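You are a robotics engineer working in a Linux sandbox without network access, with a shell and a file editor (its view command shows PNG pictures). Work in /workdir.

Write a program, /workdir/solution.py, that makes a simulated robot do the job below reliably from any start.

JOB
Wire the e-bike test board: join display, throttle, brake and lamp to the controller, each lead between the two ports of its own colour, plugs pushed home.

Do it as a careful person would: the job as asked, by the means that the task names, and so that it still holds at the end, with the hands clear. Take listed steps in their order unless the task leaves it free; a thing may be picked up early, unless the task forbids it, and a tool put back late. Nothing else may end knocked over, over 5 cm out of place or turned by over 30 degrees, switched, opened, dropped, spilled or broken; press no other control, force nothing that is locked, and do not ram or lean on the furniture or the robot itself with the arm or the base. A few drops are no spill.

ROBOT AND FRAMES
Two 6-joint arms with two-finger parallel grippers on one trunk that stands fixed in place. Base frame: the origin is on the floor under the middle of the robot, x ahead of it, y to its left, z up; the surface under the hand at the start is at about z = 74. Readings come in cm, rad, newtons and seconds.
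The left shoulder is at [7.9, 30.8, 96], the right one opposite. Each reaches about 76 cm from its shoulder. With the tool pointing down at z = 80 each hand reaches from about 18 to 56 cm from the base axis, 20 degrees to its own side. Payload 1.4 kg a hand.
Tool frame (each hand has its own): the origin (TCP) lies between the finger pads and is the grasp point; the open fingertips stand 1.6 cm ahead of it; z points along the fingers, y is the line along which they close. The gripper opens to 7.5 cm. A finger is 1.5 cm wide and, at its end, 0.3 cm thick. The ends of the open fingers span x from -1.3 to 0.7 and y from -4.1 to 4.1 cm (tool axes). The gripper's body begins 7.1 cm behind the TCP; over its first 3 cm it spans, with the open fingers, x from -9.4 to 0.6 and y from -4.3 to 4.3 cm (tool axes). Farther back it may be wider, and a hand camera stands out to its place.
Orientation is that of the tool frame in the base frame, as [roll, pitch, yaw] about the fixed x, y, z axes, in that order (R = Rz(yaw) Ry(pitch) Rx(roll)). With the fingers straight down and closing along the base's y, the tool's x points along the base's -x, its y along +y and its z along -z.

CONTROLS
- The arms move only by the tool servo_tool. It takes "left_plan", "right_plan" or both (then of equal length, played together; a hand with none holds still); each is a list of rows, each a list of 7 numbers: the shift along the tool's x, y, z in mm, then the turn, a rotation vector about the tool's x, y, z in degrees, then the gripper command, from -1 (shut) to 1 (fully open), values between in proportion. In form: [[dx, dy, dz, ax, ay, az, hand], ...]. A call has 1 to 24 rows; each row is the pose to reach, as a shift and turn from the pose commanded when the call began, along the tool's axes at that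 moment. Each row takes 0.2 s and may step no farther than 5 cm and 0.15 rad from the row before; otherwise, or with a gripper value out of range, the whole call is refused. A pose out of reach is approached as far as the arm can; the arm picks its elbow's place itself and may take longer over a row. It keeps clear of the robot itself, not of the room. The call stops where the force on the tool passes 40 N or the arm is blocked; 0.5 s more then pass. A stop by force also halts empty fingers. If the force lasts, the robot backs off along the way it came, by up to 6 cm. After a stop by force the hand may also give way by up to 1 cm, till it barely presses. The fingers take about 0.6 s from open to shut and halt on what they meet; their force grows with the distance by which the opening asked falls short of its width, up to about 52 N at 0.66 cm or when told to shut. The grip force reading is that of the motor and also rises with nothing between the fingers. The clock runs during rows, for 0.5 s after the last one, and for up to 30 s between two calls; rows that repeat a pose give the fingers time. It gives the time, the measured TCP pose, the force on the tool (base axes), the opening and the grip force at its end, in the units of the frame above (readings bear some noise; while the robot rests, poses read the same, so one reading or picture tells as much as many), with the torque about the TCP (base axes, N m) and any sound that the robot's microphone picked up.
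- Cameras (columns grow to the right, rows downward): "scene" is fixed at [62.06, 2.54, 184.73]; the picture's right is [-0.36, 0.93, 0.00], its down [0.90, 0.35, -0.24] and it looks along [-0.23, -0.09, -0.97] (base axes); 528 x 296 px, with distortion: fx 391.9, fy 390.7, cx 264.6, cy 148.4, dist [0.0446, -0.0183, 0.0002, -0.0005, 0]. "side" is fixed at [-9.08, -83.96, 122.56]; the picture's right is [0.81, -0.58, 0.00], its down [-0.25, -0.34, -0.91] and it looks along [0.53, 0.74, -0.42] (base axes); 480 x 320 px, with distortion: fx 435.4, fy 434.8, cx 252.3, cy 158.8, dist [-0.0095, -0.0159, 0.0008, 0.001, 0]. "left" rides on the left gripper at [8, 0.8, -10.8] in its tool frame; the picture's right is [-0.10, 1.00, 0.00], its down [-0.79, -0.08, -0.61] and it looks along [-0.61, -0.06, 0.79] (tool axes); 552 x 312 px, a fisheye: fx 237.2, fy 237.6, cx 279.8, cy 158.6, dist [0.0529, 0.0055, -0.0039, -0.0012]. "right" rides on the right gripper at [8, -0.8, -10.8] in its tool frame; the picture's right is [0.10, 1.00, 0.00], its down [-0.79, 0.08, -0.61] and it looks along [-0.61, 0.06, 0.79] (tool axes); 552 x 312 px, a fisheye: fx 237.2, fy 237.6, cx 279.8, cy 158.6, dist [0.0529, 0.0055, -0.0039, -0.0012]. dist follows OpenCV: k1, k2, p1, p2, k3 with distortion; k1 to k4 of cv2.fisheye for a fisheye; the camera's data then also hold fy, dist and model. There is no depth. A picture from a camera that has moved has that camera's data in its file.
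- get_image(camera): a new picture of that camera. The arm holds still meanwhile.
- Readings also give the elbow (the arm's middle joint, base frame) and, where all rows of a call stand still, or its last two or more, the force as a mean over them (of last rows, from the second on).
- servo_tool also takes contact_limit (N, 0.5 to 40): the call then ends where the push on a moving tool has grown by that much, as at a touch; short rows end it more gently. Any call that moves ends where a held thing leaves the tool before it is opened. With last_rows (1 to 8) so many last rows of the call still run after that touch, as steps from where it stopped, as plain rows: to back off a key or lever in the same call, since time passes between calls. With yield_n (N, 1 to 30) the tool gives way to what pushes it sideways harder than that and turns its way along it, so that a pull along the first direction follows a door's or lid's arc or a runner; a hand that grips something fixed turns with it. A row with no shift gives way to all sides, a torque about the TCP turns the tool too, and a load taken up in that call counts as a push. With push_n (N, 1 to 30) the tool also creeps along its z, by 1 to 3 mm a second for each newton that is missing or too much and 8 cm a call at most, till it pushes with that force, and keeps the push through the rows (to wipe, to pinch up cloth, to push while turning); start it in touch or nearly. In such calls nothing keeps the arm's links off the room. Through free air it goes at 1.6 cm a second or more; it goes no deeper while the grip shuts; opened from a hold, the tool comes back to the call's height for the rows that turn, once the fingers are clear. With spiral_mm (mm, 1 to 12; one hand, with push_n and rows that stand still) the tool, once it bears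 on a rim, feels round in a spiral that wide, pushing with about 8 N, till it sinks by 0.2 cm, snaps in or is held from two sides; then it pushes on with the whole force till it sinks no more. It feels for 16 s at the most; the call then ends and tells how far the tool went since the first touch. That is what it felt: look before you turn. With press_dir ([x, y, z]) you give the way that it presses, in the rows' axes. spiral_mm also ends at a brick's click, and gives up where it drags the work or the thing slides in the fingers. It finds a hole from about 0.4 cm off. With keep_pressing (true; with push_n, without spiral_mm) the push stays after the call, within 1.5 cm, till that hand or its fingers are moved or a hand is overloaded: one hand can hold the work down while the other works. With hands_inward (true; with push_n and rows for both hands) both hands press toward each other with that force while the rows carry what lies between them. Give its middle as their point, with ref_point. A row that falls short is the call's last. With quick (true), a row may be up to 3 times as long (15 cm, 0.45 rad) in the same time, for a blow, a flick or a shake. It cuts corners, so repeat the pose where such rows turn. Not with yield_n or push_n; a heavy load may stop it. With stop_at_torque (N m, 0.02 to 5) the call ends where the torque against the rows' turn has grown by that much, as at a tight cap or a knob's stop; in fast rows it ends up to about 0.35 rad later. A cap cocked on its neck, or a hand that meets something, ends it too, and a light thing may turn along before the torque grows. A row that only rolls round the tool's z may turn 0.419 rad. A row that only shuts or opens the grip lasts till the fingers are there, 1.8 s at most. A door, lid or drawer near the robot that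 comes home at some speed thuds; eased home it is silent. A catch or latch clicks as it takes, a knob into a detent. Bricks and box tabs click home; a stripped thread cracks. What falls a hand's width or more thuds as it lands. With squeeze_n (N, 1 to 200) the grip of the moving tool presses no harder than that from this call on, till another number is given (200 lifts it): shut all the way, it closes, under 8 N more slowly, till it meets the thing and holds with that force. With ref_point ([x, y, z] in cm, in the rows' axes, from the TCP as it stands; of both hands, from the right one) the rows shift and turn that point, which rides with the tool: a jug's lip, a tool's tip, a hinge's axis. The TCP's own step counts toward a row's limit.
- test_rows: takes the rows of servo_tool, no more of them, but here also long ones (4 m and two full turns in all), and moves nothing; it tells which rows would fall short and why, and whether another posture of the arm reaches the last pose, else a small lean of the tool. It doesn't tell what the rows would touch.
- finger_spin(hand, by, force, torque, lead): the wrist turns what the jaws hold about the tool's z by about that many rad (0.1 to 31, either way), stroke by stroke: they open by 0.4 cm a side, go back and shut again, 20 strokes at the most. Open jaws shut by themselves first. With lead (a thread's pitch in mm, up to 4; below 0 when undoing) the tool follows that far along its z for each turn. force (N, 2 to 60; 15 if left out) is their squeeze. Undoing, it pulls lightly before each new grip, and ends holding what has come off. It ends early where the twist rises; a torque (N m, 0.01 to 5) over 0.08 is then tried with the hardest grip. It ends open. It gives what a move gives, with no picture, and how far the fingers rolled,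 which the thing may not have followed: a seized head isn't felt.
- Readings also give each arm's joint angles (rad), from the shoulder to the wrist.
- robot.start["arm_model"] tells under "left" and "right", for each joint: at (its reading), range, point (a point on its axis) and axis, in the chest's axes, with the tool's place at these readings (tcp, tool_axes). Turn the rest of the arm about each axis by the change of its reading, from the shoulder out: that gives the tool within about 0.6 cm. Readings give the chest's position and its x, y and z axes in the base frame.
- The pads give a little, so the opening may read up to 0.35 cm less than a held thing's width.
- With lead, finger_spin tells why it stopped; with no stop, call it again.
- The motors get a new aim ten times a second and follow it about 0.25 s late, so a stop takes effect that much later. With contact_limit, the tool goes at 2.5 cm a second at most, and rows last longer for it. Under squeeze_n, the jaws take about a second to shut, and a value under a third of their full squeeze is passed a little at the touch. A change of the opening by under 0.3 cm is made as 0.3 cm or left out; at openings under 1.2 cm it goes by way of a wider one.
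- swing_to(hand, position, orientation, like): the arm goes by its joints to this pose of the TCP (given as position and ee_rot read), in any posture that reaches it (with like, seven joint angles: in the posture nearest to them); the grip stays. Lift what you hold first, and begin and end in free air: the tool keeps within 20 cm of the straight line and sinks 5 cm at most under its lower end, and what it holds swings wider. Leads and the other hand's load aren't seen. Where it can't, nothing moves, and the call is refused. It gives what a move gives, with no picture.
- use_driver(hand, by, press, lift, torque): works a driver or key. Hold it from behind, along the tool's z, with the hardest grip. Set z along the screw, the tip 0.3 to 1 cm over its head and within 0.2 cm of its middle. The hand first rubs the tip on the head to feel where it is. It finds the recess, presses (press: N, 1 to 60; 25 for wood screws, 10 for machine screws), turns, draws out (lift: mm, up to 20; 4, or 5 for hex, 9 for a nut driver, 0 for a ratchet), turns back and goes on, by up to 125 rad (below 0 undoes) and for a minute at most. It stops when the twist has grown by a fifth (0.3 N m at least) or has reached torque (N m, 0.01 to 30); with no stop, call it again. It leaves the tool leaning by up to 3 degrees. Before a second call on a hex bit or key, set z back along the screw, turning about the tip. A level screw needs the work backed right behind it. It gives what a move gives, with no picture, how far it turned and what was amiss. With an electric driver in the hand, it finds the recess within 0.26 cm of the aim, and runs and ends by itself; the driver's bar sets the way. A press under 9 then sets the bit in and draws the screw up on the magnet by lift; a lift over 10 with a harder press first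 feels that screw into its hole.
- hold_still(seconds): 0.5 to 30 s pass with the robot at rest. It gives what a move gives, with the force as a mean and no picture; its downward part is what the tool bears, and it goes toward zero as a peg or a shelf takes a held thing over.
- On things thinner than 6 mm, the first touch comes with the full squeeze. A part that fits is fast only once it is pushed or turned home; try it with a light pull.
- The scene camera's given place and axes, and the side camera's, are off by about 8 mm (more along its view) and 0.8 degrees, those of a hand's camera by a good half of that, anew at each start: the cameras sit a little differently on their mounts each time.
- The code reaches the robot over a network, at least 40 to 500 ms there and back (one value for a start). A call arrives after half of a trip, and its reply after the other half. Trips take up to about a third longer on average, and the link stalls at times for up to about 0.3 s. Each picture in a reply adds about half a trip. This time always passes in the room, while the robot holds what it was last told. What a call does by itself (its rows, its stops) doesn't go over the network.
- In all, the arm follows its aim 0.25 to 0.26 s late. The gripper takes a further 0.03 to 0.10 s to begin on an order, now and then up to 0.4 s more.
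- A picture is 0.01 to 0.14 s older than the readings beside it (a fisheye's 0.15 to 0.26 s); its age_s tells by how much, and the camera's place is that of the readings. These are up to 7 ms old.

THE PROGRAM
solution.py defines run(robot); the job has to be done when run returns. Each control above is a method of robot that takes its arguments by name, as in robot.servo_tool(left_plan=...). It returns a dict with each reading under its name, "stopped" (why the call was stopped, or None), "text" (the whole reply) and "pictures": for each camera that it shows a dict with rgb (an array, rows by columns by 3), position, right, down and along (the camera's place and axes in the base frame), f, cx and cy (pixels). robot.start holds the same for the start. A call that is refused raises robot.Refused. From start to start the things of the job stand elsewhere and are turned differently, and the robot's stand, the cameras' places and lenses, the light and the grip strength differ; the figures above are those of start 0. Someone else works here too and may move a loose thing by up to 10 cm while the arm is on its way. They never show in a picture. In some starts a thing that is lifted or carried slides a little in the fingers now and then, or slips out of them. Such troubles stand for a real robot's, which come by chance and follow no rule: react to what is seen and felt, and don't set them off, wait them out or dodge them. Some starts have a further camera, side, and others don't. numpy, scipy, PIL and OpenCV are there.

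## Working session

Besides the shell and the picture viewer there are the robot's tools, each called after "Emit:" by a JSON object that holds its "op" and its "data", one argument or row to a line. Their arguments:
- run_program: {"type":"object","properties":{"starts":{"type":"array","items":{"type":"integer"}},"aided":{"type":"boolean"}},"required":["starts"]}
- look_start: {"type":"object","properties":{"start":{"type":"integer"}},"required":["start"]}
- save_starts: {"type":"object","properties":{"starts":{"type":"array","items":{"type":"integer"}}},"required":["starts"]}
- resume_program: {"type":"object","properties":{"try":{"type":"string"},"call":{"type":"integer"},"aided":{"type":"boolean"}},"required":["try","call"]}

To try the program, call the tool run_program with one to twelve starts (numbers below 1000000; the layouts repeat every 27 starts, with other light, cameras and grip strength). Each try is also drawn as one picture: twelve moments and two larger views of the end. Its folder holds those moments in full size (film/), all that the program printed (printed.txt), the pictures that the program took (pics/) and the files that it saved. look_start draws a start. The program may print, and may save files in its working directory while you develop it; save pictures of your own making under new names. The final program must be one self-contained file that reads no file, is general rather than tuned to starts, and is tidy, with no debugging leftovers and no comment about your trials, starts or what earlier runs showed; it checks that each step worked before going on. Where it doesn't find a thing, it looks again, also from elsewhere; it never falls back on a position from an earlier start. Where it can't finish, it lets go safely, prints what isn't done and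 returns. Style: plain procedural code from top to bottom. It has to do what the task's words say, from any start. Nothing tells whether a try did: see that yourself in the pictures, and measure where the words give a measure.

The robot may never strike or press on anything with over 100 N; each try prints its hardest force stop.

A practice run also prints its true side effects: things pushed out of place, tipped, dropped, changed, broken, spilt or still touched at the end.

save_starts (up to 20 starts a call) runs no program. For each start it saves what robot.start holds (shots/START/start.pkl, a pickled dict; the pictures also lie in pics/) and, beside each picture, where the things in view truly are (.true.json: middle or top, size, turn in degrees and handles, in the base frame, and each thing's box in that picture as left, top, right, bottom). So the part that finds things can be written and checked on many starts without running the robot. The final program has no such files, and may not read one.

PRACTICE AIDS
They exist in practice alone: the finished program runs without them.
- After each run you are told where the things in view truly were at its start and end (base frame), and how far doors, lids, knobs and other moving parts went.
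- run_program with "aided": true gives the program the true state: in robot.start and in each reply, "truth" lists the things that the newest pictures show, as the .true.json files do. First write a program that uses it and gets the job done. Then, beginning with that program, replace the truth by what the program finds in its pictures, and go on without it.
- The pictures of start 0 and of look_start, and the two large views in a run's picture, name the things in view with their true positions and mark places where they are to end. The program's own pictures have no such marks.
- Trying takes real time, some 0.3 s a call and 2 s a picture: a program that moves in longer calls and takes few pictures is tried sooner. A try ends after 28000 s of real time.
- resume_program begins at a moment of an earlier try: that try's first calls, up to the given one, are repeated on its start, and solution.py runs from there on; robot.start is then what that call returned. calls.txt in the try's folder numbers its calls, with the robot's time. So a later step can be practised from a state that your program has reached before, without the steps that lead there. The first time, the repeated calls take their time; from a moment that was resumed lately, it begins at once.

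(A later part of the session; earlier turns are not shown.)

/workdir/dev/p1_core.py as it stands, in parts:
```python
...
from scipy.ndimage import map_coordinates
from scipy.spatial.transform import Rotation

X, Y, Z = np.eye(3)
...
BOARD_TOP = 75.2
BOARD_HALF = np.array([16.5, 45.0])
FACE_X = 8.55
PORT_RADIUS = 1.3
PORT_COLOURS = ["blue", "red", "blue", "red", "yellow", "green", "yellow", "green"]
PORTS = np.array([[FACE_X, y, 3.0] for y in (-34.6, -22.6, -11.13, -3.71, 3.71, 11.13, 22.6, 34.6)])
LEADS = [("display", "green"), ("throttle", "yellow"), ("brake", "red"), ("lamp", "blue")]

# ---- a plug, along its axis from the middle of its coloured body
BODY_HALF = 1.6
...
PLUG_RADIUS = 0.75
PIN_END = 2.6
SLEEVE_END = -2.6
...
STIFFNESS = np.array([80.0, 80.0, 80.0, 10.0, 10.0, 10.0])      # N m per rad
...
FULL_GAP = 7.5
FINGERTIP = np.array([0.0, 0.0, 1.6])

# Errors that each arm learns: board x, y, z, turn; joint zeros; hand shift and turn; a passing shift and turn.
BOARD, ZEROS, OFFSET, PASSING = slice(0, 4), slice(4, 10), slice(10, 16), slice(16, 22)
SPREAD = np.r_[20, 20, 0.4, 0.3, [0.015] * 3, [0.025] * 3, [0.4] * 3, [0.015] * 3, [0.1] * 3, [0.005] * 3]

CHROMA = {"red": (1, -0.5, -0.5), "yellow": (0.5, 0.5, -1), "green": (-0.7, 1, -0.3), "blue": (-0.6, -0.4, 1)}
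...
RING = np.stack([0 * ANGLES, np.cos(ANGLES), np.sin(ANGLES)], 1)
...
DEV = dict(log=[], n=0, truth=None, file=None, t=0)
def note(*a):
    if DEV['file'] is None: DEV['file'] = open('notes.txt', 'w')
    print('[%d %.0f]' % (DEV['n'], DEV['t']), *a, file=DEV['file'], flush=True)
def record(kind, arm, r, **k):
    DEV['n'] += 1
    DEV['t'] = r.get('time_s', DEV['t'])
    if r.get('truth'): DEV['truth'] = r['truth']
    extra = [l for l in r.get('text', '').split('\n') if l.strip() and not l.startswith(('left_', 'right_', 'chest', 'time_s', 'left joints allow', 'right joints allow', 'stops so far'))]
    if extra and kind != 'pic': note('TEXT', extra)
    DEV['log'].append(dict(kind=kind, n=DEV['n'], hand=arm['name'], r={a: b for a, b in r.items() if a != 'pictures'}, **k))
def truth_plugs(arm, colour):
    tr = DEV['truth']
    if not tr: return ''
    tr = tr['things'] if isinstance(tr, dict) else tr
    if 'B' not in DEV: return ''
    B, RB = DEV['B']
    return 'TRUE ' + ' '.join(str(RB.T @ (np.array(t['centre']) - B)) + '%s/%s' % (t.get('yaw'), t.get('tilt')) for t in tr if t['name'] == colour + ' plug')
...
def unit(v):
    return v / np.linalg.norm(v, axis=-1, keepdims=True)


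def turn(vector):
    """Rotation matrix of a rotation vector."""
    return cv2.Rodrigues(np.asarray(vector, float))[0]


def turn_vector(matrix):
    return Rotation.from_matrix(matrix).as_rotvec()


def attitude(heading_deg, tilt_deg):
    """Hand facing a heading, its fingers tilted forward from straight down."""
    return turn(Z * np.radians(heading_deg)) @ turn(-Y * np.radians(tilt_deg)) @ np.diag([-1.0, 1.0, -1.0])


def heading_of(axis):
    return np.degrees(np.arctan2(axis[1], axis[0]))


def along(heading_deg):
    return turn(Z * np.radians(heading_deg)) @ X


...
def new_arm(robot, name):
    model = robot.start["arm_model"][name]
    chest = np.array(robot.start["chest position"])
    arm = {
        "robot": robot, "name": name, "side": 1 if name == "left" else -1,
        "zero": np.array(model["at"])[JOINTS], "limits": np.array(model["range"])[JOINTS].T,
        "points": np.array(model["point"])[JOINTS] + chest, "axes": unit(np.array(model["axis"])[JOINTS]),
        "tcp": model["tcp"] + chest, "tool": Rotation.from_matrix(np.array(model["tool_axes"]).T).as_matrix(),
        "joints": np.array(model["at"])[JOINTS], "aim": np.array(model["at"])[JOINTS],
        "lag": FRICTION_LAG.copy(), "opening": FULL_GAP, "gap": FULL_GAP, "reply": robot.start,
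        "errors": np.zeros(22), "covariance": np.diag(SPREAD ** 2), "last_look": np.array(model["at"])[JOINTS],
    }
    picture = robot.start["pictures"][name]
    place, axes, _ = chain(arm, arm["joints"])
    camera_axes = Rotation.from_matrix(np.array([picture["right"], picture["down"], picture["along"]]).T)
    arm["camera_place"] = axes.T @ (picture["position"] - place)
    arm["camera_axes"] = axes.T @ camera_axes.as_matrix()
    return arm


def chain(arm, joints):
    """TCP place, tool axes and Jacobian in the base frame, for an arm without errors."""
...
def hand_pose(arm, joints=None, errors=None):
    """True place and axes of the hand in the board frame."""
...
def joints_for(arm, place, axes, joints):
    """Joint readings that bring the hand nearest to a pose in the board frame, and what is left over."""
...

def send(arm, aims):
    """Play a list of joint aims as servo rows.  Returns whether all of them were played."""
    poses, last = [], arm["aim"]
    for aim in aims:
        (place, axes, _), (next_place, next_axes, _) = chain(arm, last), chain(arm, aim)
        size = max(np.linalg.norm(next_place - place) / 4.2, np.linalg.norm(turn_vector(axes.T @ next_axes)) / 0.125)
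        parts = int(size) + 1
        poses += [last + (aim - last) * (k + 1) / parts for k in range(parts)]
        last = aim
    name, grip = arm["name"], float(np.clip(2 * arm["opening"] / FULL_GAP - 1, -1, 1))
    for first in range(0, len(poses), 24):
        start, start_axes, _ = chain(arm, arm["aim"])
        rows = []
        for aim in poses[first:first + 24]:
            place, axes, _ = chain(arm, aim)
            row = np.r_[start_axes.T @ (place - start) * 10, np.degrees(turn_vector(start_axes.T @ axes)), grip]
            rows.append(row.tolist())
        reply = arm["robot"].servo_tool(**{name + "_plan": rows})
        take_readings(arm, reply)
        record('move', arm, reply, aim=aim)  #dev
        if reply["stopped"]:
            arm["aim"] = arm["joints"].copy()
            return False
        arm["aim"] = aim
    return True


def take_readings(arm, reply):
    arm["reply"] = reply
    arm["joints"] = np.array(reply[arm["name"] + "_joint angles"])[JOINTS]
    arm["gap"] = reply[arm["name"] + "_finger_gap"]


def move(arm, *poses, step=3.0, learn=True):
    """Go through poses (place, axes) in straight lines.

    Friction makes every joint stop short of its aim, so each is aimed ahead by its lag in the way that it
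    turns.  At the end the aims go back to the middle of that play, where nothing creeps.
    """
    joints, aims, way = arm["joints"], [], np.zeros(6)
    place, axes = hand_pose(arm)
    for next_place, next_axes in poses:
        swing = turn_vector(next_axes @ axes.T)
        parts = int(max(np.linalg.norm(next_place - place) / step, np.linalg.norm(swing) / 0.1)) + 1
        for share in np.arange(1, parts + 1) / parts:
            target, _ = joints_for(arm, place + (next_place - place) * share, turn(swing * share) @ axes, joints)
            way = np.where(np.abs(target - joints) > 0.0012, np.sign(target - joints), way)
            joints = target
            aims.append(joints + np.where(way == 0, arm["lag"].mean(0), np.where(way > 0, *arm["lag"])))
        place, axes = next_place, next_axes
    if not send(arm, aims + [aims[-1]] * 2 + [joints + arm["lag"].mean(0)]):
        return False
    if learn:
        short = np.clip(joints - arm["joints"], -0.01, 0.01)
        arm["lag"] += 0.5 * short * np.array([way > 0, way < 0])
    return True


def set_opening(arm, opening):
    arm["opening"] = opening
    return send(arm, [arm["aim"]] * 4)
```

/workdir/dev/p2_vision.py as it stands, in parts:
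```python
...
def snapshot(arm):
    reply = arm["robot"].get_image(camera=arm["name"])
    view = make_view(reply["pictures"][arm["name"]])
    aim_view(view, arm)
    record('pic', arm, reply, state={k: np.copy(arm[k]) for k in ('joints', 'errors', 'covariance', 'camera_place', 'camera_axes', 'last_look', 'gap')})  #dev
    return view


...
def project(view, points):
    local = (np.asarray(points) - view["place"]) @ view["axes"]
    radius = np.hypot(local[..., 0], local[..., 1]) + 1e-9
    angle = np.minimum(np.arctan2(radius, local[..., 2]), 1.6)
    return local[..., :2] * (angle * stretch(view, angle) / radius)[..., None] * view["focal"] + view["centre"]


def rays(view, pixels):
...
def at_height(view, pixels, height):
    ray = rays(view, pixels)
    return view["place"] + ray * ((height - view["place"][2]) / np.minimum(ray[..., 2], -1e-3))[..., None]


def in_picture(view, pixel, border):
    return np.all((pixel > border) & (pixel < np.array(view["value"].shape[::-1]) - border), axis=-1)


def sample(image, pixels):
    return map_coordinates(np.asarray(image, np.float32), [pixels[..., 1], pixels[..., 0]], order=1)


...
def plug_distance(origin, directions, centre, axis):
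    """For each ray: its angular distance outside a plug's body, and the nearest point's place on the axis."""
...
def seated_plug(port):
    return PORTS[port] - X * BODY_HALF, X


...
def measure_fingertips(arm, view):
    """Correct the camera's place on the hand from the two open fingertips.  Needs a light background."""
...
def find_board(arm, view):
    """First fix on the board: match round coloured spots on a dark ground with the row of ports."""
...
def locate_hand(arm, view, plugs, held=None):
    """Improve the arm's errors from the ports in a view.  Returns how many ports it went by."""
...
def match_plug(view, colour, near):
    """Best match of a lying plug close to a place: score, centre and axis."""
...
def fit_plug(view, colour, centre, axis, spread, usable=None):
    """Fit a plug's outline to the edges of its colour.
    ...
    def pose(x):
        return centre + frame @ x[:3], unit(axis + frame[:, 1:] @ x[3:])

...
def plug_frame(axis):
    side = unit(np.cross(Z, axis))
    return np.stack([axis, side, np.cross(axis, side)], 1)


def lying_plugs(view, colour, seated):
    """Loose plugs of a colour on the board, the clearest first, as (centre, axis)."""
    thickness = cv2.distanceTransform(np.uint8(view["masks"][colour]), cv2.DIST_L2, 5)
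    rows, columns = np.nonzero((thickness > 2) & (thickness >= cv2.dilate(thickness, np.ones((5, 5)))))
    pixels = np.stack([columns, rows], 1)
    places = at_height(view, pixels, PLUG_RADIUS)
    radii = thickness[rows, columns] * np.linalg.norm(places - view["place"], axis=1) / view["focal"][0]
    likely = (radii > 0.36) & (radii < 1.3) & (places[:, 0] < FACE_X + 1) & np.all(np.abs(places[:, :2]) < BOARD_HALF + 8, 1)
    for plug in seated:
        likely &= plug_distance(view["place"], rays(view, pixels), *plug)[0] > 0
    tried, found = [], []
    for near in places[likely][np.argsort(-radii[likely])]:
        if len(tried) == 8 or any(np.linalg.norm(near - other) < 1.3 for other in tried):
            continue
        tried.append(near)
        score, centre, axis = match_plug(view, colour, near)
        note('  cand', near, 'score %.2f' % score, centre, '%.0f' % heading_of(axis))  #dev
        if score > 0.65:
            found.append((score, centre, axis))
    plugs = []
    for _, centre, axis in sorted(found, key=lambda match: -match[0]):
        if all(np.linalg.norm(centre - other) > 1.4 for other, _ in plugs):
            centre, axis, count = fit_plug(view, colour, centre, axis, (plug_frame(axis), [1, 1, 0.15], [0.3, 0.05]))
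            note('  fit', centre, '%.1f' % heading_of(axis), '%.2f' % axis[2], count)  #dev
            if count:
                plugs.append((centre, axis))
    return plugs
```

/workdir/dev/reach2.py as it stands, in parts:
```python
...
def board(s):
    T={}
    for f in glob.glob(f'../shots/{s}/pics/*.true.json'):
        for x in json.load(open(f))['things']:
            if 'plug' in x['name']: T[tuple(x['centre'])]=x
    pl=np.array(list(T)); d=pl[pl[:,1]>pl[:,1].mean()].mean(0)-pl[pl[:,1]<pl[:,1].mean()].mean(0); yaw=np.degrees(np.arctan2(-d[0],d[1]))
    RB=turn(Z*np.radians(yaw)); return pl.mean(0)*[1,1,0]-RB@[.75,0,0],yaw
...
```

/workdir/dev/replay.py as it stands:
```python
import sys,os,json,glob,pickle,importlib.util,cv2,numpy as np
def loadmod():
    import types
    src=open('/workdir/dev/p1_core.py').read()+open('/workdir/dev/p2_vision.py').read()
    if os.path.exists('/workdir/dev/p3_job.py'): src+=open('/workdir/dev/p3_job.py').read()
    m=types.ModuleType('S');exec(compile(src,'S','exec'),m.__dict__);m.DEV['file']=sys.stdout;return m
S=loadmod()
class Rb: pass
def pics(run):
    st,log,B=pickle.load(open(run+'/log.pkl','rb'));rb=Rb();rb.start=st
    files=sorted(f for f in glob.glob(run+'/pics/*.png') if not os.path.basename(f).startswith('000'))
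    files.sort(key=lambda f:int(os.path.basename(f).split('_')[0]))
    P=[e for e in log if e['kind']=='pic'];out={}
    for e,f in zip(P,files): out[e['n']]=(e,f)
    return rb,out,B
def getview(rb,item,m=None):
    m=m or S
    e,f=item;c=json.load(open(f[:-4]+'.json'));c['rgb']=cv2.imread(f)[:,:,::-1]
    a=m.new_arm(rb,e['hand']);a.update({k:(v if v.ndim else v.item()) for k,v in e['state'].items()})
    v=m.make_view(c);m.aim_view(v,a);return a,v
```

```bash
cd /workdir/dev; python3 - <<'EOF'
import re
s=open('p1_core.py').read()
s=s.replace('''from scipy.spatial.transform import Rotation
''','''from scipy.spatial import cKDTree
from scipy.spatial.transform import Rotation
''')
s=s.replace('''BOARD_HALF = np.array([16.5, 45.0])
FACE_X = 8.55
''','''BOARD_HALF = np.array([16.5, 45.0])
BOARD_THICKNESS = 1.2
FACE_X, BOX_TOP = 8.55, 6.0                 # the boxes that carry the ports
PARTS_X, PARTS_TOP = 11.2, 14.6             # the parts that stand on them
''')
s=s.replace('''LEADS = [("display", "green"), ("throttle", "yellow"), ("brake", "red"), ("lamp", "blue")]
''','''LEADS = {"display": (5, 7), "throttle": (4, 6), "brake": (3, 1), "lamp": (2, 0)}    # controller's port, own port
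LEAD_SPAN = 29.0                            # farthest that a lead's two ends are taken apart
''')
s=s.replace('''FINGERTIP = np.array([0.0, 0.0, 1.6])
''','''FINGERTIP = np.array([0.0, 0.0, 1.6])
BEAM_X, BEAM_TOP = 20.0, 87.0               # the robot's own body, in the base frame, with a margin
PLUG_TILT = 43                              # degrees; a steeper hand would meet the boxes when plugging in
GRIP_BACK = 0.25                            # fingertips this far behind the middle of a plug
PLUG_GAP = (1.1, 1.55)                      # opening that reads as one plug and nothing else
''')
s=s.replace('''"gap": FULL_GAP, "reply": robot.start,''','''"gap": FULL_GAP, "reply": robot.start, "adrift": True,''')
a=s.index('def send('); b=s.index('def take_readings')
s=s[:a]+'''def apart(arm, joints, other):
    """Distance and angle between the hand's poses at two sets of joint angles."""
    (place, axes, _), (other_place, other_axes, _) = chain(arm, joints), chain(arm, other)
    return np.linalg.norm(other_place - place), np.linalg.norm(turn_vector(axes.T @ other_axes))


def send(arm, aims):
    """Play a list of joint aims as servo rows.  Returns whether all of them were played."""
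    poses = [arm["aim"]]
    for aim in aims:
        parts, last = 1, poses[-1]
        while True:
            steps = [last + (aim - last) * k / parts for k in range(parts + 1)]
            if all(np.all(np.array(apart(arm, *pair)) < [4.6, 0.14]) for pair in zip(steps, steps[1:])):
                break
            parts += 1
        poses += steps[1:]
    name, grip = arm["name"], float(np.clip(2 * arm["opening"] / FULL_GAP - 1, -1, 1))
    for first in range(1, len(poses), 24):
        start, start_axes, _ = chain(arm, arm["aim"])
        rows = []
        for aim in poses[first:first + 24]:
            place, axes, _ = chain(arm, aim)
            row = np.r_[start_axes.T @ (place - start) * 10, np.degrees(turn_vector(start_axes.T @ axes)), grip]
            rows.append(row.tolist())
        reply = arm["robot"].servo_tool(**{name + "_plan": rows})
        take_readings(arm, reply)
        record('move', arm, reply, aim=aim)  #dev
        arm["adrift"] |= bool(reply["stopped"]) or "out of reach" in reply["text"]
        arm["aim"] = arm["joints"].copy() if reply["stopped"] else aim
        if reply["stopped"]:
            return False
    return True


def swing(arm, joints):
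    """Go by the joints through free air.  After this the aim is known exactly again."""
    place, axes, _ = chain(arm, joints)
    try:
        reply = arm["robot"].swing_to(hand=arm["name"], position=place.tolist(), like=np.insert(joints, 2, 0).tolist(),
                                      orientation=Rotation.from_matrix(axes).as_euler("xyz").tolist())
    except arm["robot"].Refused:
        note('swing refused')  #dev
        return
    take_readings(arm, reply)
    record('swing', arm, reply, aim=joints)  #dev
    arm["adrift"] = bool(reply["stopped"])
    arm["aim"] = arm["joints"].copy() if reply["stopped"] else joints


'''+s[b:]
s=s.replace('''        swing = turn_vector(next_axes @ axes.T)
        parts = int(max(np.linalg.norm(next_place - place) / step, np.linalg.norm(swing) / 0.1)) + 1''','''        rotation = turn_vector(next_axes @ axes.T)
        parts = int(max(np.linalg.norm(next_place - place) / step, np.linalg.norm(rotation) / 0.1)) + 1''').replace('turn(swing * share)','turn(rotation * share)')
s=s.replace('''    if learn:
        short''','''    if learn and not arm["adrift"]:
        short''').replace('''way < 0])
    return True
''','''way < 0])
    if np.linalg.norm(hand_pose(arm)[0] - place) >= 2: note('FELL SHORT', arm['name'], hand_pose(arm)[0], place)  #dev
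    return np.linalg.norm(hand_pose(arm)[0] - place) < 2
''')
s+='''

def spring(arm, joints, force, point):
    """How far to aim past some joint angles so that a point of the hand bears on the work with a force."""
    _, axes, jacobian = chain(arm, joints)
    force = turn(Z * arm["errors"][3]) @ force
    return jacobian.T @ np.r_[force, np.cross(axes @ point, force)] / 100 / STIFFNESS


def bearable(arm, joints, offset):
    """The share of an aim's offset that the arm keeps up without counting as blocked."""
    distance, angle = apart(arm, joints, joints + offset)
    return min(1, 17 / distance, 0.58 / angle)
'''
s=s.replace("if l.strip() and not l.startswith(","if l.strip() and not l.startswith(")
open('p1_core.py','w').write(s)

s=open('p2_vision.py').read()
a=s.index('def lying_plugs')
s=s[:a]+'''def ground(place):
    """Height of what lies under a place: the board, or the table beside it."""
    return 0.0 if np.all(np.abs(place[:2]) < BOARD_HALF) else -BOARD_THICKNESS


def lying_plug(view, colour, centre, axis):
    """Exact centre and axis of a plug that lies about there, or None."""
    centre, axis, count = fit_plug(view, colour, centre, axis, (plug_frame(axis), [1, 1, 0.15], [0.3, 0.05]))
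    note('  fit', centre, '%.1f' % heading_of(axis), '%.2f' % axis[2], count)  #dev
    if not count:
        return None
    return at_height(view, project(view, centre), ground(centre) + PLUG_RADIUS), along(heading_of(axis))


def lying_plugs(view, colour, seated):
    """Loose plugs of a colour, the clearest first, as (centre, axis)."""
    thickness = cv2.distanceTransform(np.uint8(view["masks"][colour]), cv2.DIST_L2, 5)
    rows, columns = np.nonzero((thickness > 2) & (thickness >= cv2.dilate(thickness, np.ones((5, 5)))))
    pixels = np.stack([columns, rows], 1)
    directions, places = rays(view, pixels), at_height(view, pixels, PLUG_RADIUS)
    radii = thickness[rows, columns] * np.linalg.norm(places - view["place"], axis=1) / view["focal"][0]
    likely = (radii > 0.36) & (radii < 1.3) & np.all(np.abs(places[:, :2]) < BOARD_HALF + 8, axis=1)
    likely &= (places[:, 0] < FACE_X - 0.3) | (np.abs(places[:, 1]) > PORTS[-1, 1] + 4)
    for port in PORTS:
        likely &= np.linalg.norm(np.cross(directions, port - view["place"]), axis=1) > PORT_RADIUS
    for plug in seated:
        likely &= plug_distance(view["place"], directions, *plug)[0] > 0.01
    tried, found = [], []
    for near in places[likely][np.argsort(-radii[likely])]:
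        if len(tried) == 8 or any(np.linalg.norm(near - other) < 1.3 for other in tried):
            continue
        tried.append(near)
        score, centre, axis = match_plug(view, colour, near)
        note('  cand', near, 'score %.2f' % score, centre, '%.0f' % heading_of(axis))  #dev
        if score > 0.65:
            found.append((score, centre, axis))
    plugs = []
    for _, centre, axis in sorted(found, key=lambda match: -match[0]):
        if all(np.linalg.norm(centre - other) > 1.4 for other, _ in plugs):
            plugs += filter(None, [lying_plug(view, colour, centre, axis)])
    return plugs[:2]


def held_plug(view, colour, held, whole):
    """Where a plug now sits in the hand, as (centre, axis) in the hand's axes; None if it is not about there.

    Unless the whole plug is to be used, only its back counts: its front cannot be told from the port behind it.
    """
    place, axes = view["hand"]
    centre, axis, side = place + axes @ held[0], axes @ held[1], axes[:, 1]

    def usable(directions, stations):
        points = view["place"] + directions * (directions @ (centre - view["place"]) + stations)[:, None]
        return (stations < -0.9) | (whole & (np.abs((points - place) @ side) < 0.5))

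    frame = np.stack([axis, side, np.cross(axis, side)], 1)
    spread = frame, [0.01, 0.3, 0.4], [0.01, 0.05 if whole else 0.003]
    centre, axis, count = fit_plug(view, colour, centre, axis, spread, usable)
    note('  held', axes.T @ (centre - place), '%.1f' % np.degrees(np.arctan2(*(axes.T @ axis * [-1, 1, 1])[[2, 0]])), count, 'plug', centre, axis, truth_plugs(None, colour))  #dev
    return (axes.T @ (centre - place), axes.T @ axis) if count >= 18 else None


def plug_in_port(view, port):
    """How far a plug stands out from home in a port; None where the port is empty."""
    colour, (home, axis) = PORT_COLOURS[port], seated_plug(port)
    gaps = np.arange(-0.6, 1.7, 0.1)
    backs = home - X * (BODY_HALF + gaps[:, None, None]) + RING[3:14] * 0.7
    mask = view["masks"][colour]
    scores = (sample(mask, project(view, backs + X * 0.3)) * (1 - sample(mask, project(view, backs - X * 1.5 - Z * 0.3)))).mean(1)
    best = None
    for gap in (0.0, 0.5, 1.0):
        centre, _, count = fit_plug(view, colour, home - X * gap, axis, (np.eye(3), [1, 0.1, 0.03], [0.01, 0.01]),
                                    lambda _, stations: stations < -0.5)
        if count >= 14 and (best is None or count > best[0]):
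            best = count, home[0] - centre[0]
    note('  in port', port, best, truth_plugs(None, colour))  #dev
    return best and best[1]


def free_room(view, points, but=None):
    """Distance from points on the board to the nearest lead or plug, but for those near one plug."""
    clutter = [np.full((1, 2), 1e3)]
    for colour, mask in view["masks"].items():
        places = at_height(view, np.argwhere(mask)[:, ::-1], 0.3)[:, :2]
        if but and but[0] == colour:
            places = places[np.linalg.norm(places - but[1][:2], axis=1) > 5]
        clutter.append(places)
    room = cKDTree(np.vstack(clutter)).query(points[..., :2])[0]
    return room * in_picture(view, project(view, points), 12)
'''
s=s.replace('''    gaps = np.arange(-0.6, 1.7, 0.1)
    backs = home - X * (BODY_HALF + gaps[:, None, None]) + RING[3:14] * 0.7
    mask = view["masks"][colour]
    scores = (sample(mask, project(view, backs + X * 0.3)) * (1 - sample(mask, project(view, backs - X * 1.5 - Z * 0.3)))).mean(1)
''','')
open('p2_vision.py','w').write(s)
EOF
cat > p3_job.py <<'EOF'


# ======================================================================== planning

def hand_at(tip, axes):
    """The hand's pose with its fingertips at a point."""
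    return tip - axes @ FINGERTIP, axes


def grip_pose(plug, tilt, flip=0, above=0.0):
    """Pose of the hand round a plug, or above that.  With flip 180 the hand faces the plug's cord."""
    centre, axis = plug
    return hand_at(centre - axis * GRIP_BACK + Z * (above - PLUG_RADIUS), attitude(heading_of(axis) + flip, tilt))


def hand_hull(opening):
    """Points on the outside of the fingers, the gripper and its camera, in the hand's axes."""
    half, points = opening / 2, []
    fingers = [(-0.6, 0.6, half + 0.3, 1.6), (-9.4, 0.6, 4.3, -7.1), (-9.4, 2.5, 4.3, -17)]
    camera = [(6.0, 8.5, 2.2, -10), (9.0, 11.4, 2.2, -15.2)]
    for first, last in [fingers[:2], fingers[1:], camera]:
        for front, back, width, z in np.linspace(first, last, 9):
            points += [(x, y, z) for x in np.linspace(front, back, 5) for y in (-width, width)]
    return np.array(points)


def fits(arm, pose, plugs, opening=3.0):
    """Whether the arm reaches a pose, clear of the robot's body, the boxes and some plugs."""
    points = pose[0] + hand_hull(opening) @ pose[1].T
    x, y, z = points.T
    row = np.abs(y) < PORTS[-1, 1] + 3.5
    if np.any(row & ((x > FACE_X - 0.1) & (z < BOX_TOP + 0.6) | (x > PARTS_X - 0.6) & (z < PARTS_TOP + 1))):
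        return False
    in_base = points @ turn(Z * arm["errors"][3]).T + arm["errors"][:3]
    if np.any((in_base[:, 0] < BEAM_X) & (in_base[:, 2] < BEAM_TOP)):
        return False
    for centre, axis in plugs:
        nearest = centre + np.outer(np.clip((points - centre) @ axis, SLEEVE_END, BODY_HALF), axis)
        if np.linalg.norm(points - nearest, axis=1).min() < PLUG_RADIUS + 0.5:
            return False
    joints, miss = joints_for(arm, *pose, arm["zero"])
    return miss < 0.05 and np.all(np.abs(joints - arm["limits"]) > 0.07) and joints[2] > 0.55


def footprint(centre, axis):
    """Points of the board that a plug and the fingers round it take up."""
    side = np.cross(Z, axis)
    return np.asarray(centre)[..., None, :] * [1, 1, 0] + np.array([
        axis * 1.2, -axis * 1.2, side * 1.3 - axis * 0.4, -side * 1.3 - axis * 0.4])


def ready_to_plug(arm, plug, others):
    """Whether a plug lies so that it can be taken with the tilted hand that plugs it in."""
    return (abs(heading_of(plug[1])) < 62 and ground(plug[0]) == 0
            and all(fits(arm, grip_pose(plug, PLUG_TILT, above=above), others) for above in (0, 4)))


def plan_shift(arm, view, port, plug, others, far_end):
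    """A steep grip on a plug, and a free place near its port to lay it ready: (tilt, flip, new plug pose)."""
    grips = [(tilt, flip) for flip in (0, 180) for tilt in (12, 0, -12, 25)
             if all(fits(arm, grip_pose(plug, tilt, flip, above), others) for above in (0, 5))]
    spots = np.array([[x, PORTS[port, 1] + y, PLUG_RADIUS] for x in np.arange(-5, 2.1, 0.5) for y in range(-12, 13)])
    spots = spots[np.abs(spots[:, 1]) < BOARD_HALF[1] - 4]
    options = []
    for heading in (0, 20, -20, 40, -40, 55, -55):
        axis = along(heading)
        if axis @ plug[1] < -0.7:
            continue
        room = free_room(view, footprint(spots, axis), (PORT_COLOURS[port], plug[0])).min(1)
        costs = 0.12 * np.abs(spots[:, 1] - PORTS[port, 1]) + abs(heading) / 25 - 2.5 * np.minimum(room, 2.0)
        costs += 0.1 * np.abs(spots[:, 0])
        if far_end:
            span = np.linalg.norm(spots + axis * SLEEVE_END - (far_end[0] + far_end[1] * SLEEVE_END), axis=1)
            costs += np.maximum(span - LEAD_SPAN, 0)
        options += [(cost, spot, axis) for cost, spot in zip(costs, spots)]
    hopeless = set()
    for cost, spot, axis in sorted(options, key=lambda option: option[0]):
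        region = (round(heading_of(axis)), spot[0] // 1.5, spot[1] // 3)
        if region in hopeless or not grips:
            continue
        halfway = (plug[0] + spot) / 2, unit(plug[1] + axis)
        for tilt, flip in grips:
            if (fits(arm, grip_pose((spot, axis), tilt, flip), others)
                    and fits(arm, grip_pose(halfway, tilt, flip, 5), [])):
                if ready_to_plug(arm, (spot - X, axis), others) and ready_to_plug(arm, (spot, axis), others):
                    note('plan', tilt, flip, spot, '%.0f cost %.1f' % (heading_of(axis), cost), grips)  #dev
                    return tilt, flip, (spot, axis)
                break
        hopeless.add(region)
    return None


# ======================================================================== looking

def seated_plugs(plugged):
    return [seated_plug(port) for port in plugged]


def look(arm, plugged, held=None):
    view = snapshot(arm)
    view["ports"] = locate_hand(arm, view, seated_plugs(plugged), held)
    return view


def lift_clear(arm, height=9.0):
    """Raise the fingertips straight up, and a little back from the boxes."""
    place, axes = hand_pose(arm)
    rise = height - (place + axes @ FINGERTIP)[2]
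    if rise > 1:
        move(arm, (place + Z * rise - X * np.clip(place[0] - 3, 0, 3), axes), step=2)


def look_over(arm, y, plugged, tilt=18):
    """Go to a place high over the board's front, and take a picture."""
    lift_clear(arm)
    move(arm, (np.array([-9.0, y, 16.0]), attitude(0, tilt)))
    if arm["adrift"]:
        swing(arm, arm["joints"])
    return look(arm, plugged)


def stand_by(arm):
    lift_clear(arm)
    move(arm, (np.array([-10.0, arm["side"] * 34, 20.0]), attitude(0, 12)))


def calibrate(arm):
    """Measure the camera's place on the hand, find the board, and learn the arm's errors on its ports."""
    side = arm["side"]
    for x, y in ((27, 20), (30, 26), (32, 12), (26, 8)):
        move(arm, (np.array([x, side * y, 88.0]), attitude(0, 5)))
        if measure_fingertips(arm, snapshot(arm)):
            break
    else:
        return False
    for x, y, z in ((31, 16, 88), (28, 8, 92), (34, 22, 92), (27, 20, 95)):
        move(arm, (np.array([x, side * y, z]), attitude(0, 32)))
        view = snapshot(arm)
        if find_board(arm, view) and locate_hand(arm, view, []) >= 4:
            break
    else:
        return False
    move(arm, (np.array([0.0, side * 17, 7.0]), attitude(0, PLUG_TILT)))
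    return look(arm, [])["ports"] >= 3


def find_plug(arm, port, plugged):
    """Look for the loose plug that is to go into a port.  Returns the view, it, and its lead's other end."""
    colour = PORT_COLOURS[port]
    ends = [other for other in range(8) if PORT_COLOURS[other] == colour]
    seated = seated_plugs(other for other in ends if other in plugged)
    middle, result = PORTS[ends, 1].mean() + 3 * arm["side"], None
    for shift, tilt in ((0, 18), (12, 10), (-12, 10), (0, 0)):
        view = look_over(arm, middle + shift * arm["side"], plugged, tilt)
        loose = lying_plugs(view, colour, seated_plugs(plugged))
        loose.sort(key=lambda plug: np.linalg.norm(plug[0] - PORTS[port]) - plug[0][0])
        if loose:
            result = view, loose[0], (seated + loose[1:] + [None])[0]
            if result[2]:
                break
    return result


# ======================================================================== handling plugs

def take_plug(arm, colour, plug, tilt, flip, plugged):
    """Close the fingers on a lying plug.  Returns its pose in the hand's axes, or None."""
    arm["opening"] = 3.0
    if not move(arm, grip_pose(plug, tilt, flip, 11), grip_pose(plug, tilt, flip, 6)):
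        return None
    loose = lying_plugs(look(arm, plugged), colour, seated_plugs(plugged))
    note('take', plug[0], truth_plugs(arm, colour))  #dev
    loose = [seen for seen in loose if np.linalg.norm(seen[0] - plug[0]) < 2 and seen[1] @ plug[1] > 0.96]
    if not loose or not move(arm, grip_pose(loose[0], tilt, flip, 2), step=1.5):
        return None
    centre, axis = loose[0]
    seen = lying_plug(look(arm, plugged), colour, centre, axis)
    if not seen:
        return None
    side = np.cross(Z, axis)
    plug = centre + side * (side @ (seen[0] - centre)), axis
    if not move(arm, grip_pose(plug, tilt, flip, -0.05), step=1.5, learn=False):
        return None
    return close_on(arm, plug)


def close_on(arm, plug):
    place, axes = hand_pose(arm)
    set_opening(arm, 0.0)
    held = axes.T @ (plug[0] - place) * [1, 0, 1], unit(axes.T @ plug[1] * [1, 0, 1])
    note('closed', arm['gap'], held[0], 'tip z %.2f' % (place + axes @ FINGERTIP)[2], arm['reply'][arm['name'] + '_force'])  #dev
    if holds_plug(arm):
        return held
    set_opening(arm, 3.0)
    return None


def holds_plug(arm):
    return PLUG_GAP[0] < arm["gap"] < PLUG_GAP[1]


def lay_down(arm, *poses):
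    """Carry a held plug through some poses, the last one on the board, and let go of it."""
    if holds_plug(arm) and not move(arm, *poses, step=1.5, learn=False) and holds_plug(arm):
        place, axes = hand_pose(arm)
        move(arm, hand_at((place + axes @ FINGERTIP) * [1, 1, 0] + Z * 0.5, axes), step=1.5, learn=False)
    set_opening(arm, 2.6)


def shift_plug(arm, view, port, plug, far_end, plugged):
    """Take a plug with a steep hand and lay it near its port, pointing toward the boxes."""
    others = obstacles(view, plug, plugged)
    plan = plan_shift(arm, view, port, plug, others, far_end)
    if plan is None:
        note('NO PLAN')  #dev
        return False
    tilt, flip, goal = plan
    if not take_plug(arm, PORT_COLOURS[port], plug, tilt, flip, plugged):
        return False
    place, axes = hand_pose(arm)
    lay_down(arm, (place + Z * 5, axes), grip_pose(goal, tilt, flip, 5), grip_pose(goal, tilt, flip, 0.1))
    return True


def obstacles(view, plug, plugged):
    seated = seated_plugs(plugged)
    loose = [other for colour in CHROMA for other in lying_plugs(view, colour, seated)]
    return seated + [other for other in loose if np.linalg.norm(other[0] - plug[0]) > 1]


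def pin_at(held, point):
    """Pose of the hand that points a held plug at the boxes, with the end of its pin at a point."""
    axes = attitude(0, PLUG_TILT)
    axes = turn(np.cross(axes @ held[1], X)) @ axes
    return point - axes @ (held[0] + held[1] * PIN_END), axes


def pin_offset(arm, held, port):
    """Where the end of a held plug's pin is, from the middle of a port."""
    place, axes = hand_pose(arm)
    return place + axes @ (held[0] + held[1] * PIN_END) - PORTS[port]


def check_grip(arm, port, held, plugged, whole):
    """Look at the ports and the held plug.  Returns its pose in the hand, or None if it cannot go in so."""
    if not holds_plug(arm):
        return None
    view = look(arm, plugged, held)
    held = held_plug(view, PORT_COLOURS[port], held, whole)
    if held is None or view["ports"] < 2:
        return None
    tilt = np.degrees(np.arctan2(held[1][2], -held[1][0]))
    depth = (FINGERTIP - held[0]) @ np.cross(Y, held[1])
    note('  grip tilt %.1f depth %.2f' % (tilt, depth), 'pin', pin_offset(arm, held, port))  #dev
    return held if -6 < tilt - PLUG_TILT < 10 else None


# ======================================================================== plugging in

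def hold_board(arm, port, plugged):
    """Press the shut fingers on a free spot of the board beside a port, drawing it toward the robot."""
    side, y = arm["side"], PORTS[port, 1] + 22 * arm["side"]
    arm["opening"] = 0.0
    x = max(-10.0, 31 - (turn(Z * arm["errors"][3]) @ Y * y + arm["errors"][:3])[0])
    for back, tilt in ((0, 20), (0, 30), (3, 30), (6, 32), (9, 35), (12, 35)):
        axes, middle = attitude(-65 * side, tilt), np.array([x, y + back * side, 0])
        if all(fits(arm, hand_at(middle + offset, axes), []) for offset in (Z * 9, X * 2 - Y * side)):
            break
    if not move(arm, hand_at(middle + Z * 9 + Y * 4 * side, axes)):
        return False
    spots = middle + np.array([[dx, dy * side, 0] for dx in range(-3, 6) for dy in range(7)])
    room = free_room(look(arm, plugged), spots)
    costs = 0.15 * np.linalg.norm(spots - middle, axis=1) - np.minimum(room, 3)
    spot = next((spot for spot in spots[np.argsort(costs)] if fits(arm, hand_at(spot, axes), [])), middle)
    if not move(arm, hand_at(spot + Z * 4, axes), hand_at(spot - Z * 0.3, axes), step=1.5, learn=False):
        return False
    arm["rest"] = joints = arm["joints"]
    down, back = (spring(arm, joints, force, FINGERTIP) for force in (-22 * Z, -9 * X))
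    share = bearable(arm, joints, down + back)
    pressed = send(arm, [joints + down * share, joints + (down + back) * share])
    place, axes = hand_pose(arm)
    note('holder', spot, tilt, 'share %.2f' % share, place + axes @ FINGERTIP - spot, arm['reply'][arm['name'] + '_force'])  #dev
    return pressed and arm["reply"][arm["name"] + "_force"][2] > 8


def release_board(arm):
    if arm.get("rest") is not None:
        send(arm, [arm.pop("rest")])
    stand_by(arm)


def start_pin(arm, port, held, plugged):
    """Line a held plug up with a port and bring its pin into the mouth.  Returns its pose in the hand."""
    mouth = PORTS[port] + Z * 0.05
    move(arm, pin_at(held, mouth - X * 1.3), step=1)
    held = check_grip(arm, port, held, plugged, False)
    if held is None:
        return None
    for depth in (-0.9, -0.6, -0.6, -0.6, -0.6):
        move(arm, pin_at(held, mouth + X * depth), step=1)
        note('  pin', pin_offset(arm, held, port))  #dev
        if depth > -0.9 and np.abs(pin_offset(arm, held, port)[1:] - [0, 0.05]).max() < 0.1:
            break
    held = check_grip(arm, port, held, plugged, False)
    if held is None:
        return None
    for depth in (-0.25, 0.1, 0.35):
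        move(arm, pin_at(held, mouth + X * depth), step=1, learn=False)
        note('  pin', pin_offset(arm, held, port), arm['reply'][arm['name'] + '_force'])  #dev
    return check_grip(arm, port, held, plugged, False)


def push_home(arm, port, held, plugged):
    """Push a started plug straight in, harder step by step, till it snaps.  Returns whether the pin is in.

    The soft wrist would tip the plug, so every joint is aimed ahead by just its share of the push.  The arm
    bends under the load, which a look at the ports after each step makes up for.
    """
    unloaded, before = (arm["errors"], arm["covariance"].copy()), arm["joints"]
    inside, snapped, depth = False, False, pin_offset(arm, held, port)[0]
    for force in (3, 6, 9, 12, 15, 18, 21, 24, 27, 30, 32):
        joints, _ = joints_for(arm, *pin_at(held, PORTS[port] + X * (depth + 0.1)), before)
        onward, _ = joints_for(arm, *pin_at(held, PORTS[port] + X * (depth + 1.1)), joints)
        push = spring(arm, joints, X * force, held[0] + held[1] * PIN_END)
        push += np.where(onward > joints, *arm["lag"])
        played = send(arm, [joints + push] * 2 + [joints + push * bearable(arm, joints, push)])
        snapped = "snap" in arm["reply"]["text"]
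        note('push', force, 'share %.2f' % bearable(arm, joints, push), pin_offset(arm, held, port), arm['reply'][arm['name'] + '_force'])  #dev
        if snapped or not played:
            break
        arm["covariance"][PASSING, PASSING] += np.diag(SPREAD[PASSING] ** 2)
        now = check_grip(arm, port, held, plugged, False)
        if now is None or np.linalg.norm(pin_offset(arm, now, port)[1:]) > 0.3:
            break
        held, depth, inside = now, pin_offset(arm, now, port)[0], force >= 12
    arm["errors"], arm["covariance"] = unloaded
    joints, _ = joints_for(arm, *pin_at(held, PORTS[port] + X * (depth + 0.3 * snapped)), before)
    send(arm, [joints + arm["lag"].mean(0)] * 2)
    note('PUSHED', port, 'force', force, 'snapped', snapped, 'inside', inside)  #dev
    return snapped or inside


def plug_in(arm, helper, port, plug, plugged):
    """Take a plug that lies ready and push it into its port while the other hand holds the board."""
    held = take_plug(arm, PORT_COLOURS[port], plug, PLUG_TILT, 0, plugged)
    if held is None:
        return
    place, axes = hand_pose(arm)
    inside = False
    if move(arm, (place + Z * 4.5, axes), pin_at(held, PORTS[port] + [-4, 0, 2.2]), step=2):
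        held = check_grip(arm, port, held, plugged, True)
        if held and hold_board(helper, port, plugged):
            held = check_grip(arm, port, held, plugged, True)
            held = held and start_pin(arm, port, held, plugged)
            inside = held and push_home(arm, port, held, plugged)
    if inside:
        set_opening(arm, 2.8)
    else:
        now, now_axes = hand_pose(arm)
        back = np.array([min(now[0], 0.0), now[1], now[2]])
        lay_down(arm, (back, now_axes), (place + Z * 4.5, axes), (place + Z * 0.3, axes))
    release_board(helper)


def connect(arm, helper, port, plugged):
    """Get a plug home in a port.  Every round begins with a new look at how things lie."""
    for _ in range(8):
        note('=== PORT', port)  #dev
        found = find_plug(arm, port, plugged)
        if found is None:
            return False
        view, plug, far_end = found
        if not ready_to_plug(arm, plug, obstacles(view, plug, plugged)):
            shift_plug(arm, view, port, plug, far_end, plugged)
            continue
        plug_in(arm, helper, port, plug, plugged)
        gap = plug_in_port(look_over(arm, PORTS[port, 1], plugged + [port]), port)
        if gap is not None:
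            plugged.append(port)
            return True
    return False


def do_job(robot):
    left, right = arms = [new_arm(robot, name) for name in ("left", "right")]
    for arm in arms:
        swing(arm, joints_for(arm, np.array([25, arm["side"] * 38, 97.0]), attitude(0, 10), arm["joints"])[0])
    for arm in (right, left):
        if not calibrate(arm):
            print("Not done: the board was not found.")
            return
        stand_by(arm)
    plugged = []
    found = find_plug(left, LEADS["throttle"][0], plugged)
    if found:
        shift_plug(left, found[0], LEADS["throttle"][0], *found[1:], plugged)
    for part, ports in LEADS.items():
        arm, helper = (left, right) if PORTS[ports[0], 1] > 0 else (right, left)
        for port in ports:
            if not connect(arm, helper, port, plugged):
                print("Not done:", part, port)
                return
        stand_by(arm)
    print('done', plugged)
EOF
cat > t_run.py <<'EOF'


def run(robot):
    tr = robot.start.get('truth')
    if tr:
        tr = tr['things'] if isinstance(tr, dict) else tr
        pl = np.array([t['centre'] for t in tr if 'plug' in t['name']])
        if len(pl) == 8:
            d = pl[pl[:, 1] > pl[:, 1].mean()].mean(0) - pl[pl[:, 1] < pl[:, 1].mean()].mean(0); RB = turn(Z * np.arctan2(-d[0], d[1]))
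            DEV['B'] = (pl.mean(0) * [1, 1, 0] - RB @ [.75, 0, -75.2], RB); note(DEV['B'][0])
    try: do_job(robot)
    finally: pickle.dump((robot.start, DEV['log'], DEV.get('B')), open('log.pkl', 'wb'))
EOF
cat > b.sh <<'EOF'
cd /workdir/dev; cat p1_core.py p2_vision.py p3_job.py t_run.py > ../solution.py; python3 -m py_compile ../solution.py
EOF
sh b.sh
cat > _a.py <<'EOF'
from replay import *
import time
rb,P,B=pics('../runs/013_start12'); a,v=getview(rb,P[18])
S.note=lambda *a: print(*a) if a[0]=='plan' else None
for port,col in ((5,'green'),(4,'yellow')):
    t=time.time(); pl=sorted(S.lying_plugs(v,col,[]),key=lambda p:-p[0][0]); ob=S.obstacles(v,pl[0],[]); print(len(ob),time.time()-t)
    print(S.ready_to_plug(a,pl[0],ob)); print(S.plan_shift(a,v,port,pl[0],ob,pl[1]),time.time()-t)
m=np.any(list(v['masks'].values()),0); im=np.clip(v['rgb'],0,255).astype(np.uint8)[:,:,::-1]
cv2.imwrite('../v/m1.png',cv2.resize(np.vstack([im,np.where(m[...,None],np.uint8([255,0,255]),im)]),None,fx=2,fy=2,interpolation=cv2.INTER_NEAREST))
EOF
python3 _a.py
```

```text
4 0.6242949962615967
False
plan 25 0 [ 0.5  10.13  0.75] -40 cost -3.2 [(12, 0), (0, 0), (-12, 0), (25, 0), (12, 180), (0, 180), (25, 180)]
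(25, 0, (array([ 0.5 , 10.13,  0.75]), array([ 0.77, -0.64,  0.  ]))) 0.7226746082305908
4 0.6137263774871826
False
plan 12 0 [0.5  6.71 0.75] 40 cost -3.0 [(12, 0), (0, 0), (-12, 0), (25, 0), (12, 180), (0, 180), (25, 180)]
(12, 0, (array([0.5 , 6.71, 0.75]), array([0.77, 0.64, 0.  ]))) 0.7743289470672607
```

View /workdir/v/m1.png

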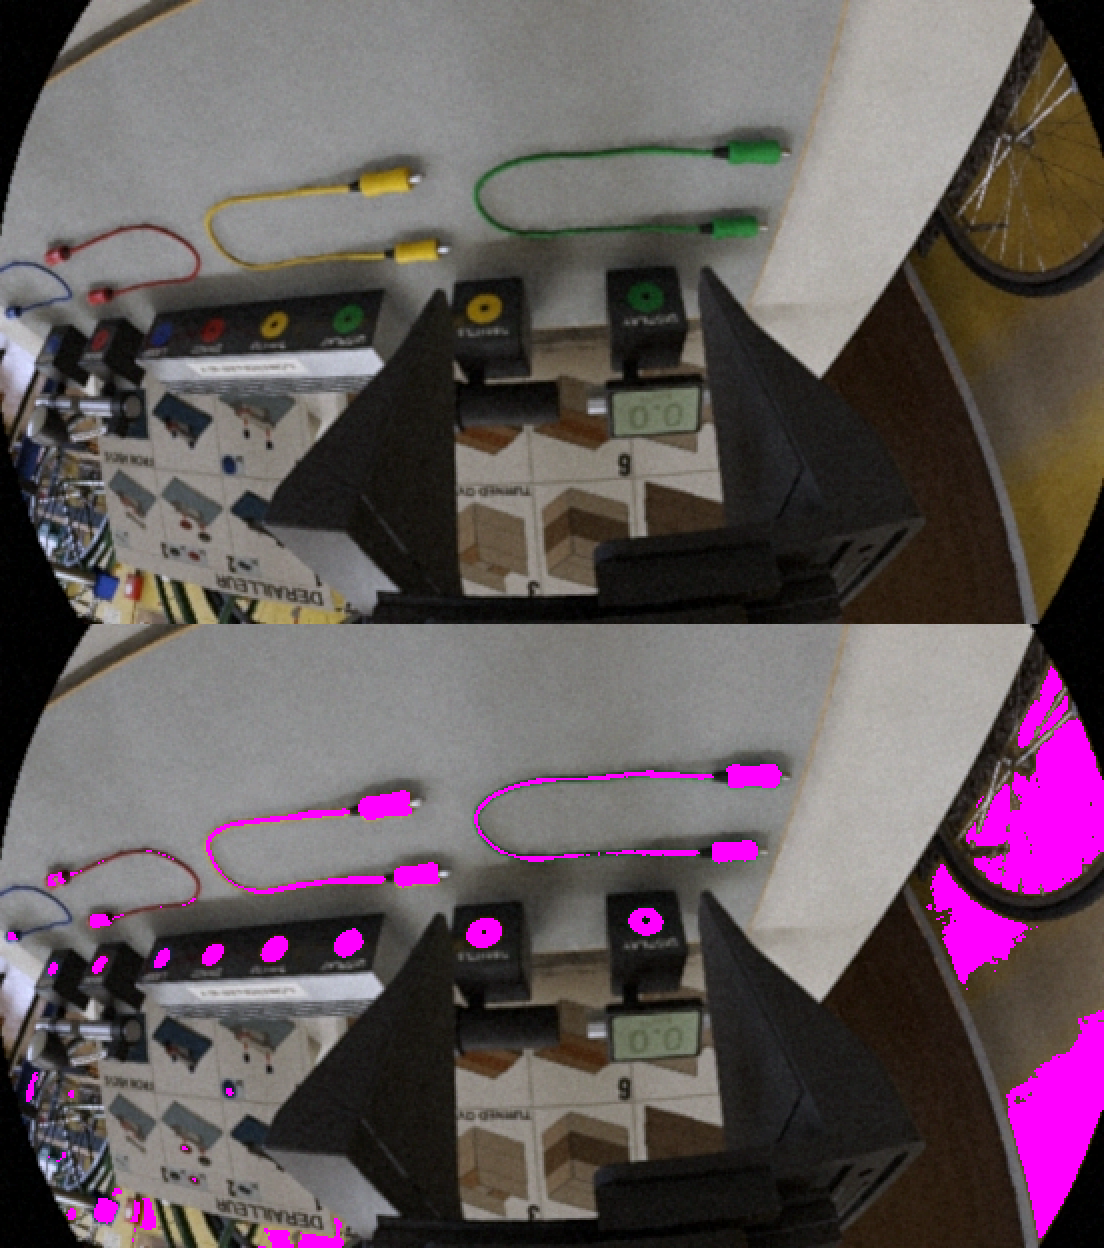

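```bash
cd /workdir/dev; cat > t_guard.py <<'EOF'

def main(robot):
    import re
    a = new_arm(robot, 'left'); b = new_arm(robot, 'right')
    swing(b, joints_for(b, np.array([25, -45, 97.0]), attitude(0, 10), b["joints"])[0])
    out = []
    for y in (0, 18, 38):
        for h, t in ((0, -12), (0, 0), (0, 12), (0, 25), (0, 43), (30, 43), (-55, 43), (-65, 25), (60, 0), (-90, 0), (-135, 0)):
            Rr = attitude(h, t)
            q, miss = joints_for(a, np.array([40, y, 90.]), Rr, a['zero'])
            if miss > .1: continue
            swing(a, q); s, S, _ = chain(a, a['aim']); res = []
            for z in (75.2, 80.2):
                xs = np.arange(40, 16, -1.); rows = []
                for x in xs:
                    p, _ = hand_at(np.array([x, y, z]), Rr)
                    rows.append(np.r_[S.T @ (p - s) * 10, np.degrees(turn_vector(S.T @ Rr)), 0].tolist())
                r = robot.test_rows(left_plan=rows)
                if not out: note(r['text'])
                m = re.search(r"row[s]? (\d+)", r['text']); x = xs[int(m.group(1)) - 1] if m else 0
                res.append((x, 'body' in r['text'][:400])); out.append((y, h, t, z, x, r['text']))
            note(y, h, t, res)
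    pickle.dump(out, open('guard.pkl', 'wb'))
EOF
cat p1_core.py p2_vision.py p3_job.py t_head.py t_guard.py > ../solution.py
```

```text
(no output)
```

Emit:
{"op": "run_program", "data": {
  "starts": [3],
  "aided": true
}}

```text
start 3: the program ran to its end; ended at 44 s after 94 calls; force stops 0; side effects: none; picture: runs/019_start3/film.png
truly, at the start (base frame, cm): green lead middle [46.2, 25.0, 75.5]; green plug middle [49.5, 35.4, 75.9], turned 0.0 degrees; green plug middle [43.0, 35.4, 75.9], turned 0.0 degrees; yellow lead middle [46.1, 2.5, 75.5]; yellow plug middle [49.4, 12.9, 75.9], turned 0.0 degrees; yellow plug middle [42.9, 12.9, 75.9], turned 0.0 degrees; red lead middle [46.1, -13.5, 75.5]; red plug middle [49.2, -23.9, 75.9], turned 180.0 degrees; red plug middle [42.7, -23.8, 75.9], turned 180.0 degrees; blue lead middle [46.0, -35.9, 75.5]; blue plug middle [49.1, -46.4, 75.9], turned 180.0 degrees; blue plug middle [42.6, -46.3, 75.9], turned 180.0 degrees; e-bike test board middle [45.3, -5.5, 81.9], turned -90.0 degrees; derailleur leaflet middle [73.9, -28.0, 87.3], turned -90.0 degrees; carton leaflet middle [73.9, 18.0, 87.3], turned -90.0 degrees
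truly, at the end (base frame, cm): green lead middle [46.2, 25.0, 75.5]; green plug middle [49.5, 35.4, 75.9], turned 0.0 degrees; green plug middle [43.0, 35.4, 75.9], turned 0.0 degrees; yellow lead middle [46.1, 2.5, 75.5]; yellow plug middle [49.4, 12.9, 75.9], turned 0.0 degrees; yellow plug middle [42.9, 12.9, 75.9], turned 0.0 degrees; red lead middle [46.1, -13.5, 75.5]; red plug middle [49.2, -23.9, 75.9], turned 180.0 degrees; red plug middle [42.7, -23.8, 75.9], turned 180.0 degrees; blue lead middle [46.0, -35.9, 75.5]; blue plug middle [49.1, -46.4, 75.9], turned 180.0 degrees; blue plug middle [42.6, -46.3, 75.9], turned 180.0 degrees; carton leaflet middle [73.9, 18.0, 87.3], turned -90.0 degrees
```

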